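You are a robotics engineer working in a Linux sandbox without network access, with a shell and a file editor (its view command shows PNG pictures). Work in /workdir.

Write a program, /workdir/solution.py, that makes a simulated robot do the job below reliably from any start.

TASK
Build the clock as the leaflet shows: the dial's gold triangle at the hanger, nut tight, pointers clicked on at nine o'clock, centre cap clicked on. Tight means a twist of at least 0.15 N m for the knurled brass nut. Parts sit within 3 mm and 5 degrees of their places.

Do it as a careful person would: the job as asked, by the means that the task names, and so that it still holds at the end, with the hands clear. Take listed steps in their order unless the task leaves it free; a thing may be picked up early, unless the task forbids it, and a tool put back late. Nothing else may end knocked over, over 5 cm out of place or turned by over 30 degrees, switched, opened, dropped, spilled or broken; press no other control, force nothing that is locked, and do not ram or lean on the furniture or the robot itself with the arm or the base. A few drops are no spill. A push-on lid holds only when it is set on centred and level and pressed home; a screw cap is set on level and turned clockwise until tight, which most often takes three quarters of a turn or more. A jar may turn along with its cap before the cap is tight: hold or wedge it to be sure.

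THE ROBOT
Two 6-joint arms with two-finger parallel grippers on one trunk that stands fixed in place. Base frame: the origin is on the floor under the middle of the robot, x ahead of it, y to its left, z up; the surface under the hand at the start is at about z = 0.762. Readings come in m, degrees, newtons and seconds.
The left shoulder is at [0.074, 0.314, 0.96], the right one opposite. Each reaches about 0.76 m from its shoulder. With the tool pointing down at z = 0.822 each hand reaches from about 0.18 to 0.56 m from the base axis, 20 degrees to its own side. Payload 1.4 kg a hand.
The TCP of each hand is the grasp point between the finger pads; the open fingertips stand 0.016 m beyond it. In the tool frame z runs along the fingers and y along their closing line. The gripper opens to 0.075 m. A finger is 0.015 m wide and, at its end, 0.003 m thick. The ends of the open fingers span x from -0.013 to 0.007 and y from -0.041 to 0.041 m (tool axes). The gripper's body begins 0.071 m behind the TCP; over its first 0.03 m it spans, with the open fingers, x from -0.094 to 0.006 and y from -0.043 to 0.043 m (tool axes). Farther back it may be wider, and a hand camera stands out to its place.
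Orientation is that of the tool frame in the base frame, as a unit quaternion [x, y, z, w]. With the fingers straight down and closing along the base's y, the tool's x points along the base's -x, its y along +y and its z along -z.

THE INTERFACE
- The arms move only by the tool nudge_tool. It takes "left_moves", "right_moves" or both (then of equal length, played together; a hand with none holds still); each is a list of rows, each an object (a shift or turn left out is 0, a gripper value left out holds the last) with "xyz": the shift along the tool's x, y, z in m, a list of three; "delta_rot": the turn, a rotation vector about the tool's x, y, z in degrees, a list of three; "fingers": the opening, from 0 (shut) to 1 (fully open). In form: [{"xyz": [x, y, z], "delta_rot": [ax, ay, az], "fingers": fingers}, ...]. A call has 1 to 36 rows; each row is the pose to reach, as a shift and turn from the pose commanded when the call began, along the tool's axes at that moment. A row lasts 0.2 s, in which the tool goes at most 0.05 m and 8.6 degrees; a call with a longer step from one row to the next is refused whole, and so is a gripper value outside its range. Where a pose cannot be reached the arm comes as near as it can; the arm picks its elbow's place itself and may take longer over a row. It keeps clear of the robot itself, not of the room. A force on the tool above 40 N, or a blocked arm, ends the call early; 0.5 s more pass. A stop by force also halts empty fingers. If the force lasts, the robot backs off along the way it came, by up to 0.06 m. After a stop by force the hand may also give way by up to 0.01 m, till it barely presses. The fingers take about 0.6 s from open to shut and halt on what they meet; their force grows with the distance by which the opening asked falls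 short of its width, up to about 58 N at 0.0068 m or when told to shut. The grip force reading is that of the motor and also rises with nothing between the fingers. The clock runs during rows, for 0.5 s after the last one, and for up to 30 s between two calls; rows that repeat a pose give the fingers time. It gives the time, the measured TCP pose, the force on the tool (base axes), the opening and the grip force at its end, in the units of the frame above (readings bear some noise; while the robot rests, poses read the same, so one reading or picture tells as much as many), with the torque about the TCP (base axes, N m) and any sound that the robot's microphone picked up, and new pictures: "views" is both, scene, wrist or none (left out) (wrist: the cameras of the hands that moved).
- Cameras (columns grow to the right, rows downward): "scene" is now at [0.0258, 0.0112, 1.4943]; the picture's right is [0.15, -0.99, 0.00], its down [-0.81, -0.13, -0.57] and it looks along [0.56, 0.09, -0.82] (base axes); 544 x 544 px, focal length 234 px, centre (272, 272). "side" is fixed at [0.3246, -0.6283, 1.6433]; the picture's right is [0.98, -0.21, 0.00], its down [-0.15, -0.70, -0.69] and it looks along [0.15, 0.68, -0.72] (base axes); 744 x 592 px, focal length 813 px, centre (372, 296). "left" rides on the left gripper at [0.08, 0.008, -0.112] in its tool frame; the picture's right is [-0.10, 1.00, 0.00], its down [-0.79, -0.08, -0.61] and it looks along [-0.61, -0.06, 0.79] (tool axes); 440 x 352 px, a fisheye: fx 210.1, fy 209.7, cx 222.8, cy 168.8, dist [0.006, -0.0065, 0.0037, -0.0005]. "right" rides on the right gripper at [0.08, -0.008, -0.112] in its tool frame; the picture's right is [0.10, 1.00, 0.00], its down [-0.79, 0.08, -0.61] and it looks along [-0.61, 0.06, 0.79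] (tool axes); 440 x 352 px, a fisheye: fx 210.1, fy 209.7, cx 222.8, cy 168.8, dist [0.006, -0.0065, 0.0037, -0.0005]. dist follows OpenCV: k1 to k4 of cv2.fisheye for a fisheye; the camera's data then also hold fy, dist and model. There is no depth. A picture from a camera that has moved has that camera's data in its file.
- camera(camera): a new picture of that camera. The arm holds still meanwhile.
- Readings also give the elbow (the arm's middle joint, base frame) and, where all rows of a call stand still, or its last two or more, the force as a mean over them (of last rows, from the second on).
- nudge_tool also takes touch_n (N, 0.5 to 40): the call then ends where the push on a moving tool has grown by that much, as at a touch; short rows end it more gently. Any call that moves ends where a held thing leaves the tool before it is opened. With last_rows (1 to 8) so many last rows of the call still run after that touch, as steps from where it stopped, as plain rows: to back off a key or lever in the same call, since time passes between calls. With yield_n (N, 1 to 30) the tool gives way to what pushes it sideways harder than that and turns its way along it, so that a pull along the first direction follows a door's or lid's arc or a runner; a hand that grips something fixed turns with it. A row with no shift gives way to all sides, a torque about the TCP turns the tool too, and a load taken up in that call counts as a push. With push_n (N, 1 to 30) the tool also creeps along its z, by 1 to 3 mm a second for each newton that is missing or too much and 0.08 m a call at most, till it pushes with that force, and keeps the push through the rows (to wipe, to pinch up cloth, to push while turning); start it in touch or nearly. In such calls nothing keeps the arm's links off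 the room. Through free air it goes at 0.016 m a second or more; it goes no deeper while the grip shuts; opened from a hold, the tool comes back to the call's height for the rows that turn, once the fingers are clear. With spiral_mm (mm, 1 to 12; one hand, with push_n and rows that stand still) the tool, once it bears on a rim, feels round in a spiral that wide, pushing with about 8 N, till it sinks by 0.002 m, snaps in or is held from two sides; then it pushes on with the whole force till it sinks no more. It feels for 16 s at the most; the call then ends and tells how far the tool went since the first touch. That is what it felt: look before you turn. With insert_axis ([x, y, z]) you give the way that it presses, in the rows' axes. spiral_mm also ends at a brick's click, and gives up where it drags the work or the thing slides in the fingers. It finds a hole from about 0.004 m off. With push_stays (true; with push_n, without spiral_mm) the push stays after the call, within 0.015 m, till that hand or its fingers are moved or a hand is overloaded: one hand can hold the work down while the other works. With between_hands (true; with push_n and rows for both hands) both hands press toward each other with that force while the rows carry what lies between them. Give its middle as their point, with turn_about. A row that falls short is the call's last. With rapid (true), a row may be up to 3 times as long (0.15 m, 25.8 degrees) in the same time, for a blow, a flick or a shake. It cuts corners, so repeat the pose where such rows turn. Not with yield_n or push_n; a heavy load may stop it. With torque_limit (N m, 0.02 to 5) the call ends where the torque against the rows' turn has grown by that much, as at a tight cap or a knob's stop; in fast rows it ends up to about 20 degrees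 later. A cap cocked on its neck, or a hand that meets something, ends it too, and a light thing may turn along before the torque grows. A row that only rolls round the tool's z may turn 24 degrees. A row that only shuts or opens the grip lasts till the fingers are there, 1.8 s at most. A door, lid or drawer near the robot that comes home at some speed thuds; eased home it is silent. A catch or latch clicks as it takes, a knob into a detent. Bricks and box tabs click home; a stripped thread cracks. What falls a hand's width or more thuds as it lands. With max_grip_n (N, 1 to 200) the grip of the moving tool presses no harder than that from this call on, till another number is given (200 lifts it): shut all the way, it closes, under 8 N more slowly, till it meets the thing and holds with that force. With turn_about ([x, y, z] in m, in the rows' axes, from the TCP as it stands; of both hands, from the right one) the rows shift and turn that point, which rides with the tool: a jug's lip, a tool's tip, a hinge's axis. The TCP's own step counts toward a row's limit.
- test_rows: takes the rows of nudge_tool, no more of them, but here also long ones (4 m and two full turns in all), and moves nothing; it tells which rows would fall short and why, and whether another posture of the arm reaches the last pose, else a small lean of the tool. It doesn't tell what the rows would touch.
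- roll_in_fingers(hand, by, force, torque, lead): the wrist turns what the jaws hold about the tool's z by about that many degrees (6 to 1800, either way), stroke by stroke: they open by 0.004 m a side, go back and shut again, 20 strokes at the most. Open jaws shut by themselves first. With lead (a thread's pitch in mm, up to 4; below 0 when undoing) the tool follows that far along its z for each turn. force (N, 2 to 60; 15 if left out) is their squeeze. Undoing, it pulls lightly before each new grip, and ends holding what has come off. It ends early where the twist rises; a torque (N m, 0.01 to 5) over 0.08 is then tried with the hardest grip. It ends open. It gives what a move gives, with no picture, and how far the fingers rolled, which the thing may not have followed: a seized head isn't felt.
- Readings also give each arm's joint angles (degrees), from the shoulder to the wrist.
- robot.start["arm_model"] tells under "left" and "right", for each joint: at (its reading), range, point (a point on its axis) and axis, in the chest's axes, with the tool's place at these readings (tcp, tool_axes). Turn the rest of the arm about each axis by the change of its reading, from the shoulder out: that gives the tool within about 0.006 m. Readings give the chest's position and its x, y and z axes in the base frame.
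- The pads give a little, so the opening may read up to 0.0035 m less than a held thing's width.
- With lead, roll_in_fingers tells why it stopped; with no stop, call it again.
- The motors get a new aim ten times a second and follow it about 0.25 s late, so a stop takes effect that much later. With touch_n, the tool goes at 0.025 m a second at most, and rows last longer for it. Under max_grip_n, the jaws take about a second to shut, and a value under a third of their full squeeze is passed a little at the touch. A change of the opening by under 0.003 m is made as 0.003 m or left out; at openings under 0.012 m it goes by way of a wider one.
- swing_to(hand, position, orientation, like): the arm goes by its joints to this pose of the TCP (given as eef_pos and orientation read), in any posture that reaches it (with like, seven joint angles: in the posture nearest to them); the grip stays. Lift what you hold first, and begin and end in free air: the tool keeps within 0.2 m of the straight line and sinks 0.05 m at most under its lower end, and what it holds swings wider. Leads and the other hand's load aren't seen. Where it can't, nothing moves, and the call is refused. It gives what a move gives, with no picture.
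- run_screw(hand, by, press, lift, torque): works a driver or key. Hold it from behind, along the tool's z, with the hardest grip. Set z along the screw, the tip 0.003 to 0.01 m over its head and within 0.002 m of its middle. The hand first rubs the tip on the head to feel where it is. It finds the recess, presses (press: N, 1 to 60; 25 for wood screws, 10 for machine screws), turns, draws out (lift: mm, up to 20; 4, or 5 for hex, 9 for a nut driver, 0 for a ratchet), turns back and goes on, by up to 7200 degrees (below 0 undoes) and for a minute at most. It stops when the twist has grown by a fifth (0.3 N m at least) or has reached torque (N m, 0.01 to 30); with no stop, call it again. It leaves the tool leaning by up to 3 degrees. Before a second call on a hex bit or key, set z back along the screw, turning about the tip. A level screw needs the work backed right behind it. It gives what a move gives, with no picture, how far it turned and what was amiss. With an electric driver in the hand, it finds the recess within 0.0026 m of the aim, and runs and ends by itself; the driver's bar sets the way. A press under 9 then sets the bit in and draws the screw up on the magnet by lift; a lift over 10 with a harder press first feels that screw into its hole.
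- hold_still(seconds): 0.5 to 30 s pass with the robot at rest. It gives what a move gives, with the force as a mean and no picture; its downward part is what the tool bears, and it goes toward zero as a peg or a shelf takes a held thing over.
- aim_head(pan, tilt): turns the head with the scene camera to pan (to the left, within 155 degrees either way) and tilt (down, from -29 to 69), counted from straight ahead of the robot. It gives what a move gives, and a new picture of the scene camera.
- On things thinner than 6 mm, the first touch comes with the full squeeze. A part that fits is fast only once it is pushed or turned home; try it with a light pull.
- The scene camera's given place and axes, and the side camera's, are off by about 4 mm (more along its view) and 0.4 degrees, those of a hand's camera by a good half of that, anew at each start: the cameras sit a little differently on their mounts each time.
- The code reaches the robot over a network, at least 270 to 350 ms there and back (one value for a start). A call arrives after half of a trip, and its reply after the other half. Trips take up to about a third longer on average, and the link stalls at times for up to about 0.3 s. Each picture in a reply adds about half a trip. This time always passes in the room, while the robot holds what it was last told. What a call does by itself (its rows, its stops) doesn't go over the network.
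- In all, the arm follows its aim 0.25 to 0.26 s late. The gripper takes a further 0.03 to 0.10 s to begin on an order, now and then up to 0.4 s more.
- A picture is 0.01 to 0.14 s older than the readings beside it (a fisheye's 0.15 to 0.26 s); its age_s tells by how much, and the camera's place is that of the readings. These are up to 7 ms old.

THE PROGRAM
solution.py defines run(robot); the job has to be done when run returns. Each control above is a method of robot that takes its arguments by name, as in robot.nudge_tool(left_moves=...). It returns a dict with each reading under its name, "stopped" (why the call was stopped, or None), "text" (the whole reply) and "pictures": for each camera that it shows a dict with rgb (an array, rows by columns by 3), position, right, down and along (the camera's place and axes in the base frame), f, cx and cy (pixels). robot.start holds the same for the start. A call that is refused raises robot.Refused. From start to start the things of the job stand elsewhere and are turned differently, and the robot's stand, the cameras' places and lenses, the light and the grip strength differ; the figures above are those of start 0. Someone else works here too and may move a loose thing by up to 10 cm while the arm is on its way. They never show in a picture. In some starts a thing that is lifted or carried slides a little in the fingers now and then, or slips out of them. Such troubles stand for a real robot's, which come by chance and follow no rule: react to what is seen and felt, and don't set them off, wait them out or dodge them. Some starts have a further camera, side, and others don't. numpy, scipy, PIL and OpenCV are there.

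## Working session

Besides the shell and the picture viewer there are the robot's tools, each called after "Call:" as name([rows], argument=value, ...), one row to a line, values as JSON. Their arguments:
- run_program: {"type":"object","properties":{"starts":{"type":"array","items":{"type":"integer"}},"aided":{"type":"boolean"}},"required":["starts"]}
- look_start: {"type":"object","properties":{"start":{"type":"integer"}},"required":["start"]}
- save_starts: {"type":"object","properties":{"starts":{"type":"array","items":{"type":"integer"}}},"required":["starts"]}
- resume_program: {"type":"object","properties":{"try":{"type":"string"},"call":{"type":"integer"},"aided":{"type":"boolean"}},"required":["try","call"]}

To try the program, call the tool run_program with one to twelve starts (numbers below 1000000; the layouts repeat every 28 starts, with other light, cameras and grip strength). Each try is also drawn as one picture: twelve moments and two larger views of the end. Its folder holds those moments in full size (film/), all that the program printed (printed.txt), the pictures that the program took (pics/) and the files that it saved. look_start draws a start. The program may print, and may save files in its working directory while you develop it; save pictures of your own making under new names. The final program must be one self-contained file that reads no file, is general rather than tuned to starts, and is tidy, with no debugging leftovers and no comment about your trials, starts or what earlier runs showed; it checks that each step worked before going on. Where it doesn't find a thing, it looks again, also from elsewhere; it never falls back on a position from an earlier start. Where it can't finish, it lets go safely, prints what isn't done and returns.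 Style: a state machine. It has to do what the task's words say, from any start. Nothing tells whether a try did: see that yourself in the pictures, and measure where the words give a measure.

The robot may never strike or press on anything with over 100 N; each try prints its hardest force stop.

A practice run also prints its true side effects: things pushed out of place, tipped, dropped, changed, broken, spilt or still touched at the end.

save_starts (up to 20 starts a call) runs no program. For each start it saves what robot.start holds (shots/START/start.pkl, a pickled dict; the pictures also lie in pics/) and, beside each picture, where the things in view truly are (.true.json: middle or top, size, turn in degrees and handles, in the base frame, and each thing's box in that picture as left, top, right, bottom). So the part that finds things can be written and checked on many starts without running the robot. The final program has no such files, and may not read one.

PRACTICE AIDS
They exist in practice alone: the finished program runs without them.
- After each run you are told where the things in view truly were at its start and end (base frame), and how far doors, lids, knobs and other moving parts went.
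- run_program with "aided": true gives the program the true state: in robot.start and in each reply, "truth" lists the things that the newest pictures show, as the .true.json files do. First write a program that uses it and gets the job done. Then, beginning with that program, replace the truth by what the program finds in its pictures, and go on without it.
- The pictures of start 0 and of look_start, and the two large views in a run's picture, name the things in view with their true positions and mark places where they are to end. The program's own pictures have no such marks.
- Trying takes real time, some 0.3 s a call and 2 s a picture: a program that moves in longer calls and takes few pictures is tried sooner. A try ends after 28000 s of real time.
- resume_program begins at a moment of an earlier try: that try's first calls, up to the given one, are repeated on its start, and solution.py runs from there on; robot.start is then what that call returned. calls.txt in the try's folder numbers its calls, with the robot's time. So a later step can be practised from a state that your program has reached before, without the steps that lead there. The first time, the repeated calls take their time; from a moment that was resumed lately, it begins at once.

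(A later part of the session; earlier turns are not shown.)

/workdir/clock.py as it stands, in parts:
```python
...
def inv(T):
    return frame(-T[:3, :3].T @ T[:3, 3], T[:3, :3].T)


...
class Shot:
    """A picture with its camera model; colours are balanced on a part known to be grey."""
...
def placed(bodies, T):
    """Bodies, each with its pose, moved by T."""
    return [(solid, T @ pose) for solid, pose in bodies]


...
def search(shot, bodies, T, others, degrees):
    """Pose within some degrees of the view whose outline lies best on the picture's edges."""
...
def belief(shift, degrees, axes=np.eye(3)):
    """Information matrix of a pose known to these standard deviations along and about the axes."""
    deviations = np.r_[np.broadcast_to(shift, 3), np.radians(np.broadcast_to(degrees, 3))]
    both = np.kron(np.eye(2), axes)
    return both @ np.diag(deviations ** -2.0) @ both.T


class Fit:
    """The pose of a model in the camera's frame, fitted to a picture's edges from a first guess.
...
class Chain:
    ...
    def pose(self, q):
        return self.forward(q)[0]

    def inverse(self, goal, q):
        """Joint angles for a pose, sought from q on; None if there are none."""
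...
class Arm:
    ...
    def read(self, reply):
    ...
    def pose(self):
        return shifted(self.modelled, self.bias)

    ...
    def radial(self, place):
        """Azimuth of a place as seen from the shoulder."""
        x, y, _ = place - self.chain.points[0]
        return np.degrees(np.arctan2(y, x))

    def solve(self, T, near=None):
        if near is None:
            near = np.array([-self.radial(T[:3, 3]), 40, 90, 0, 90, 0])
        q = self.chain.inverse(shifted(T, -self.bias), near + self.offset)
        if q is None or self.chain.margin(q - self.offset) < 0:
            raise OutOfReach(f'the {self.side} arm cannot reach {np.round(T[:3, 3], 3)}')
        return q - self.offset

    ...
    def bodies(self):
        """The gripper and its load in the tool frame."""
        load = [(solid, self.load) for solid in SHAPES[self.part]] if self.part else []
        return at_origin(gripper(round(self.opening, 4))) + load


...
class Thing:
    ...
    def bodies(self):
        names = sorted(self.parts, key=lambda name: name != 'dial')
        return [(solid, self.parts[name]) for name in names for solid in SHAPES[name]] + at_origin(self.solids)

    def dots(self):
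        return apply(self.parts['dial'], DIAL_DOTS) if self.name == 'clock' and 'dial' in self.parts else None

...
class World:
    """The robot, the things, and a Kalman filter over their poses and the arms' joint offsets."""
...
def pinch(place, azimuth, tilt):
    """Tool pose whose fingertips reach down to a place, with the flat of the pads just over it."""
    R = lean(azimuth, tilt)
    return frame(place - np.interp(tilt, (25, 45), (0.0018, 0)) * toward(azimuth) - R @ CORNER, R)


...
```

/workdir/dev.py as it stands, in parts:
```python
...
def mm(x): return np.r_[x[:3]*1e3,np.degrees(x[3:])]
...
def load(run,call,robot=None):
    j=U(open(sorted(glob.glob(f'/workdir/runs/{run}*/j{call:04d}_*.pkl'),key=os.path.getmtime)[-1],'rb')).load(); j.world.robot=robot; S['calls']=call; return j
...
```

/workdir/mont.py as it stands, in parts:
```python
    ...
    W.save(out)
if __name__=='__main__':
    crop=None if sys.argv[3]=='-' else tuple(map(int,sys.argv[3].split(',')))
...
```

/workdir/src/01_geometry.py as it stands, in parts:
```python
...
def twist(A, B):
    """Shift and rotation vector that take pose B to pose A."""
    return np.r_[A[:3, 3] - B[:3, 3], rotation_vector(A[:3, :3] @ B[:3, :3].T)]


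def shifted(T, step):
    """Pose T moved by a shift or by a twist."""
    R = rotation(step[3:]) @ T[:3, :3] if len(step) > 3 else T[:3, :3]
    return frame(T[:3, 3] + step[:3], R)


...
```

View /workdir/v/m.png

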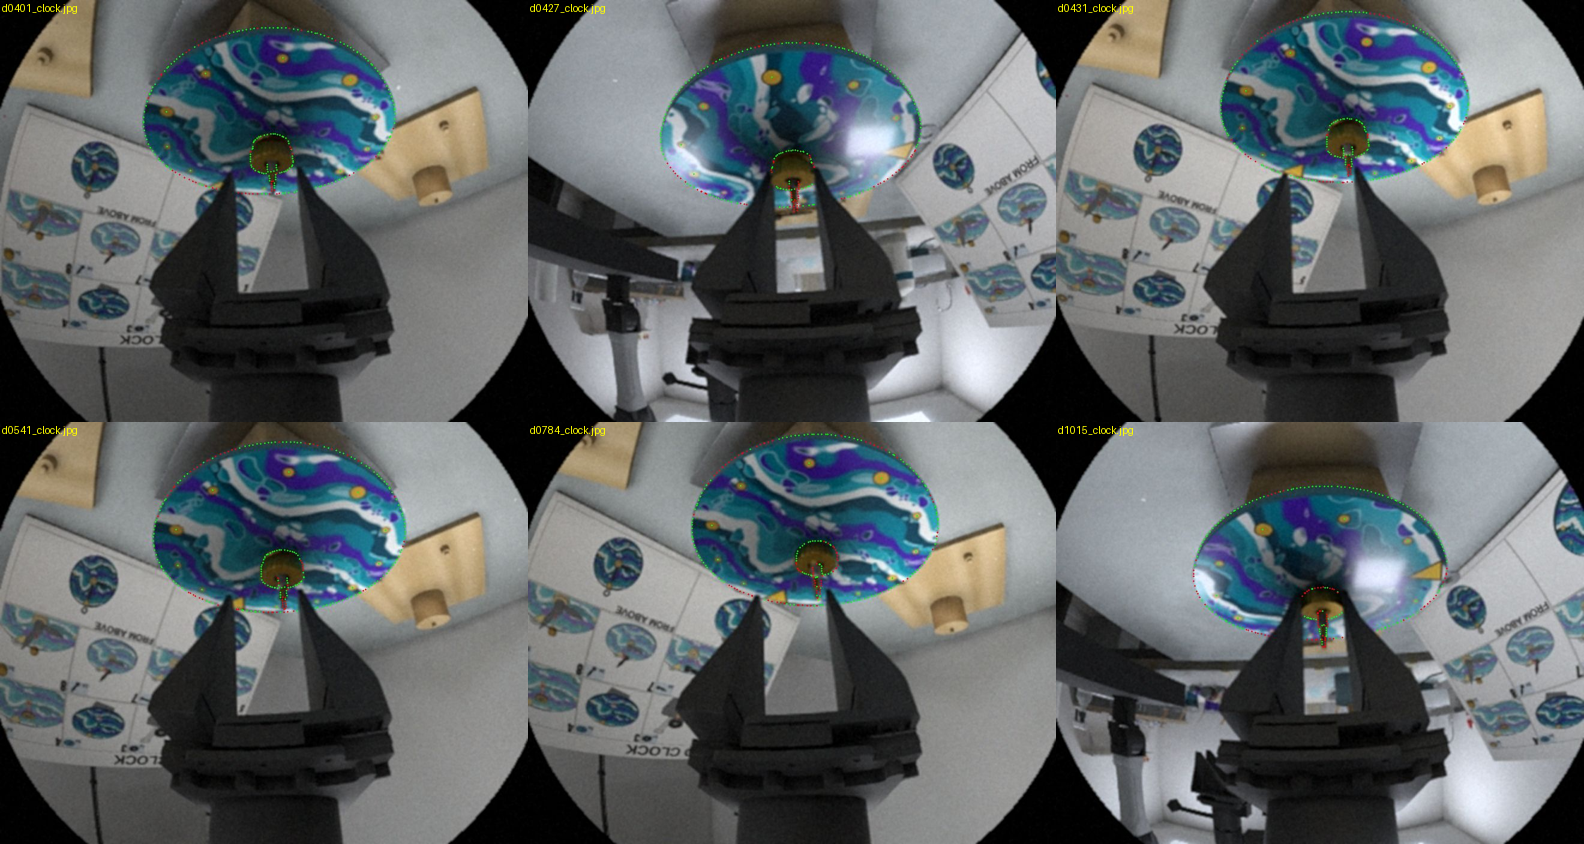

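View /workdir/runs/028_start3/film.png

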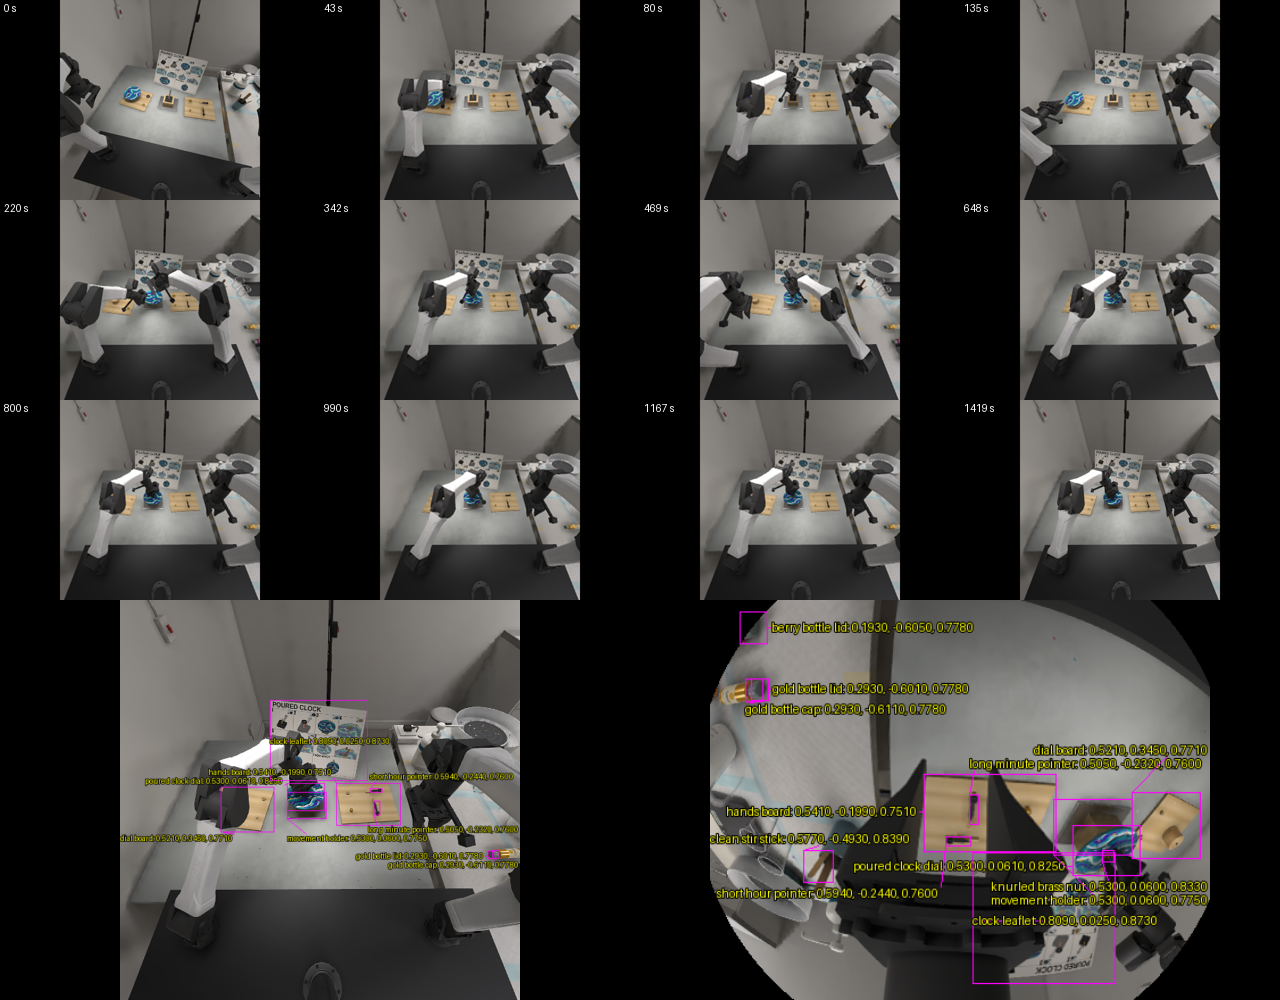

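```bash
cd /workdir; ls runs/028_start3/pics | sed -n 400,404p; cat runs/028_start3/pics/$(ls runs/028_start3/pics | grep json | sed -n 200p) | head -c 600; echo; cat > t16.py <<'EOF'
import pickle,time
from clock import *
np.set_printoptions(precision=0,suppress=True,linewidth=200)
class R: pass
r=R(); r.start=pickle.load(open(f'shots/3/start.pkl','rb')); w=World(r)
for a in w.arms:
  for y in (-.04,.01,.06,.11,.16):
    S=np.array([.53,y,.835]); rad=a.radial(S)
    for tilt in (26,32,38,44,50):
        o=[]
        for d in (0,20,30,40,50,60,70,80):
            try: o.append(int(a.solve(pinch(S,rad+d,tilt))[2]))
            except Trouble: o.append(0)
        if o[0]>30 and (tilt<45 or o[0]<70): print(a.side,y,tilt,o)
EOF
python3 t16.py
```

```text
385_right.png
387_right.json
387_right.png
389_right.json
389_right.png
{"position": [0.4322, -0.0159, 0.9171], "right": [-0.6925, 0.7195, -0.0519], "down": [0.1658, 0.2286, 0.9593], "along": [0.7021, 0.6558, -0.2776], "f": 210.1, "cx": 222.8, "cy": 168.8, "fy": 209.7, "dist": [0.006, -0.0065, 0.0037, -0.0005], "model": "fisheye", "age_s": 0.201}
left -0.04 26 [35, 29, 0, 0, 0, 0, 0, 0]
left -0.04 32 [56, 53, 47, 39, 0, 0, 0, 0]
left -0.04 38 [70, 67, 62, 54, 42, 0, 0, 0]
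left -0.04 44 [81, 77, 73, 65, 54, 34, 0, 0]
left 0.01 26 [56, 54, 50, 45, 36, 0, 0, 0]
left 0.01 32 [70, 68, 64, 58, 50, 38, 0, 0]
left 0.01 38 [82, 79, 75, 69, 60, 48, 24, 0]
left 0.01 44 [91, 88, 84, 77, 68, 56, 34, 0]
left 0.06 26 [69, 67, 64, 60, 55, 48, 38, 0]
left 0.06 32 [81, 78, 75, 70, 64, 56, 44, 23]
left 0.06 38 [91, 88, 84, 79, 72, 62, 49, 26]
left 0.06 44 [99, 96, 92, 87, 79, 68, 53, 27]
left 0.11 26 [78, 76, 74, 70, 66, 60, 54, 45]
left 0.11 32 [88, 86, 83, 79, 74, 67, 58, 47]
left 0.11 38 [97, 95, 91, 87, 80, 72, 62, 48]
left 0.11 44 [106, 103, 99, 94, 86, 77, 65, 48]
left 0.16 26 [84, 82, 80, 77, 73, 69, 63, 56]
left 0.16 32 [94, 92, 89, 85, 80, 74, 66, 57]
left 0.16 38 [103, 100, 97, 92, 86, 79, 69, 58]
left 0.16 44 [110, 108, 104, 99, 92, 83, 72, 58]
right -0.04 26 [64, 62, 59, 55, 49, 40, 25, 0]
right -0.04 32 [77, 74, 71, 66, 59, 50, 36, 0]
right -0.04 38 [87, 84, 81, 75, 68, 57, 42, 0]
right -0.04 44 [96, 93, 89, 83, 75, 64, 47, 0]
right 0.01 26 [49, 46, 42, 34, 0, 0, 0, 0]
right 0.01 32 [65, 62, 58, 52, 42, 0, 0, 0]
right 0.01 38 [77, 74, 70, 63, 54, 39, 0, 0]
right 0.01 44 [87, 84, 80, 73, 63, 49, 0, 0]
right 0.06 32 [48, 44, 37, 0, 0, 0, 0, 0]
right 0.06 38 [64, 60, 55, 46, 28, 0, 0, 0]
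right 0.06 44 [76, 72, 67, 59, 46, 0, 0, 0]
right 0.11 38 [45, 38, 25, 0, 0, 0, 0, 0]
right 0.11 44 [62, 56, 49, 35, 0, 0, 0, 0]
right 0.16 44 [38, 25, 0, 0, 0, 0, 0, 0]
right 0.16 50 [56, 50, 40, 0, 0, 0, 0, 0]
```

```bash
cd /workdir && cat > t17.py <<'EOF'
import dev,json
from dev import *
def pic(run,c,side):
    p=glob.glob(f'/workdir/runs/{run}*/pics/{c:03d}_{side}.png')[0]; d=json.load(open(p.replace('.png','.json'))); d['rgb']=cv2.imread(p)[:,:,::-1].copy(); return Shot(d)
if __name__=='__main__':
    j=load('028',393); w=j.world; a=w.left; a.opening=.038; T=w.clock.pose
    print(a.band,a.centre,a.offset)
    err=None
    for c in(401,403,422,424,431,433,435,478,501,532,541,588,737,784):
        sh=pic('028',c,'left'); guess=inv(sh.pose if err is None else shifted(sh.pose,err))@T; oth=placed(a.bodies(),inv(a.camera)); b=w.clock.bodies()
        f=Fit(sh,b,search(sh,b,guess,oth,9),oth,belief(.02,8),dots=w.clock.dots()); true=T@inv(f.pose); err=twist(true,sh.pose)
        tool=sh.pose@inv(a.camera); q=a.chain.inverse(tool,np.array([20,50,50,30,90,0.]))
        print(c,'%.2f'%f.share,'read',tool[:3,3]*1e3,q,'err',mm(twist(true@inv(a.camera),tool)))
EOF
python3 t17.py
```

```text
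[0.5 1.2 0.9 1.4 0.8 0.8] [-0.1 -0.5  0.1 -0.1 -0.  -0. ] [ 3.3 -0.8  0.6 -4.   3.6 -0.9]Traceback (most recent call last):
  File "/workdir/t17.py", line 10, in <module>
    sh=pic('028',c,'left'); guess=inv(sh.pose if err is None else shifted(sh.pose,err))@T; oth=placed(a.bodies(),inv(a.camera)); b=w.clock.bodies()
  File "/workdir/t17.py", line 4, in pic
    p=glob.glob(f'/workdir/runs/{run}*/pics/{c:03d}_{side}.png')[0]; d=json.load(open(p.replace('.png','.json'))); d['rgb']=cv2.imread(p)[:,:,::-1].copy(); return Shot(d)
      ~~~~~~~~~~~~~~~~~~~~~~~~~~~~~~~~~~~~~~~~~~~~~~~~~~~~~~~~~~^^^
IndexError: list index out of range
```

```bash
cd /workdir && ls runs/028_start3/pics | grep png | tail -5; ls runs/028_start3/pics | wc -l
```

```text
991_left.png
993_left.png
995_left.png
997_left.png
999_left.png
934
```

```bash
cd /workdir && ls runs/028_start3/pics | grep png | awk -F_ '$1>388 && $1<440' | tr '\n' ' '; ls runs/028_start3/pics | head -12 | tr '\n' ' '; sed -n 1,3p runs/028_start3/calls.txt;  sed -n 397,403p runs/028_start3/calls.txt
```

```text
389_right.png 391_right.png 393_right.png 395_right.png 397_right.png 399_right.png 402_right.png 404_right.png 406_right.png 408_right.png 410_right.png 412_right.png 414_right.png 416_right.png 418_right.png 420_right.png 422_right.png 425_right.png 427_right.png 429_right.png 431_right.png 433_right.png 000_left.json 000_left.png 000_right.json 000_right.png 000_scene.json 000_scene.png 000_side.json 000_side.png 001_scene.json 001_scene.png 004_left.json 004_left.png 1 1.4 s aim_head
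2 7.6 s nudge_tool
3 8.0 s camera
397 522.1 s camera
398 524.5 s nudge_tool
399 525.0 s camera
400 528.8 s nudge_tool
401 529.2 s camera
402 531.0 s nudge_tool
403 531.4 s camera
```

```bash
cd /workdir && python3 - <<'EOF'
p='t17.py'; s=open(p).read()
s=s.replace("p=glob.glob(f'/workdir/runs/{run}*/pics/{c:03d}_{side}.png')[0];","D=glob.glob(f'/workdir/runs/{run}*')[0]; cs=[int(l.split()[0]) for l in open(D+'/calls.txt') if l.split()[-1] in('camera','aim_head')]; ps=sorted((p for p in glob.glob(D+'/pics/*.png') if '/000_' not in p),key=lambda p:int(p.split('/')[-1].split('_')[0])); p=ps[cs.index(c)-len(cs)];")
open(p,'w').write(s)
EOF
python3 t17.py
```

```text
[0.5 1.2 0.9 1.4 0.8 0.8] [-0.1 -0.5  0.1 -0.1 -0.  -0. ] [ 3.3 -0.8  0.6 -4.   3.6 -0.9]
401 0.78 read [530.9  60.7 858.4] [ 30.2  63.7  34.6  73.3 114.   68.2] err [  3.9 -23.9   4.1   1.7  -5.3  -3.6]
403 0.77 read [532.8  61.7 858.8] [ 30.   64.5  33.   74.  113.9  68.2] err [  2.3 -25.2   3.9   1.8  -5.3  -3.7]
422 0.75 read [535.8  60.2 856.9] [ 30.   67.9  26.7  77.2 114.   67.9] err [  3.6 -24.9   4.9   1.5  -5.4  -4.7]
424 0.79 read [529.9  63.3 850.6] [ 30.   68.2  27.5  78.  114.1  68.1] err [  2.4 -23.7   3.    1.7  -5.5  -4.8]
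431 0.75 read [535.7  56.8 859.6] [ 30.4  68.7  24.6  78.6 114.3  69.9] err [  7.8 -27.5  11.6   0.8  -6.5  -5.2]
433 0.74 read [536.   57.  858.4] [ 30.3  71.4  19.5  81.5 114.3  69.8] err [  1.  -23.5   3.2   1.7  -5.3  -5.2]
435 0.74 read [536.2  59.3 857.2] None err [  0.1 -25.1   3.    1.7  -5.3  -5.4]
478 0.72 read [532.5  59.7 859.4] [ 30.3  66.5  28.9  76.7 114.3  68.8] err [  4.1 -25.    5.6   1.5  -5.6  -5.4]
501 0.73 read [531.4  62.2 860.2] [ 30.   64.6  32.3  74.9 113.8  68.2] err [  3.5 -24.3   4.    1.7  -5.4  -5.3]
532 0.66 read [532.3  60.2 854.4] [ 30.1  68.4  26.2  78.3 113.9  68.7] err [  5.9 -26.7   8.8   0.9  -6.3  -8.6]
541 0.70 read [529.3  62.4 849.7] [ 30.2  70.5  23.2  81.  114.3  70.5] err [ 10.2 -29.8  15.3   0.   -7.3  -9.4]
588 0.60 read [531.6  61.7 861.3] [ 30.   66.6  28.3  77.7 114.   69.4] err [  7.8 -28.3   9.3   0.9  -6.2  -8. ]
737 0.58 read [528.6  62.4 848.3] [ 30.4  70.9  22.6  82.2 115.1  74.5] err [  9.2 -30.5  15.1  -0.6  -7.3 -18.4]
784 0.61 read [522.7  66.9 840.4] None err [ 17.7 -37.3  31.3  -2.8  -9.8 -20.2]
```

```bash
cd /workdir; ls; wc -l src/*.py dev.py
```

```text
__pycache__
build.sh
bundle.py
clock.py
core.py
dev.py
e_rub.py
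ex.py
kin.py
models.py
mont.py
pics
reach.py
reach2.py
reach3.py
reach4.py
runs
shots
solution.py
src
start0
t1.py
t10.py
t11.py
t12.py
t13.py
t14.py
t15.py
t16.py
t17.py
t2.py
t3.py
t4.py
t5.py
t6.py
t7.py
t8.py
t9.py
trk.py
trk_old.py
v
vis.py
  109 src/01_geometry.py
  129 src/02_solids.py
  242 src/03_pictures.py
   61 src/04_survey.py
  251 src/05_arm.py
  124 src/06_world.py
   59 src/07_parts.py
  239 src/08_job.py
  216 src/09_job2.py
   96 dev.py
 1526 total
```

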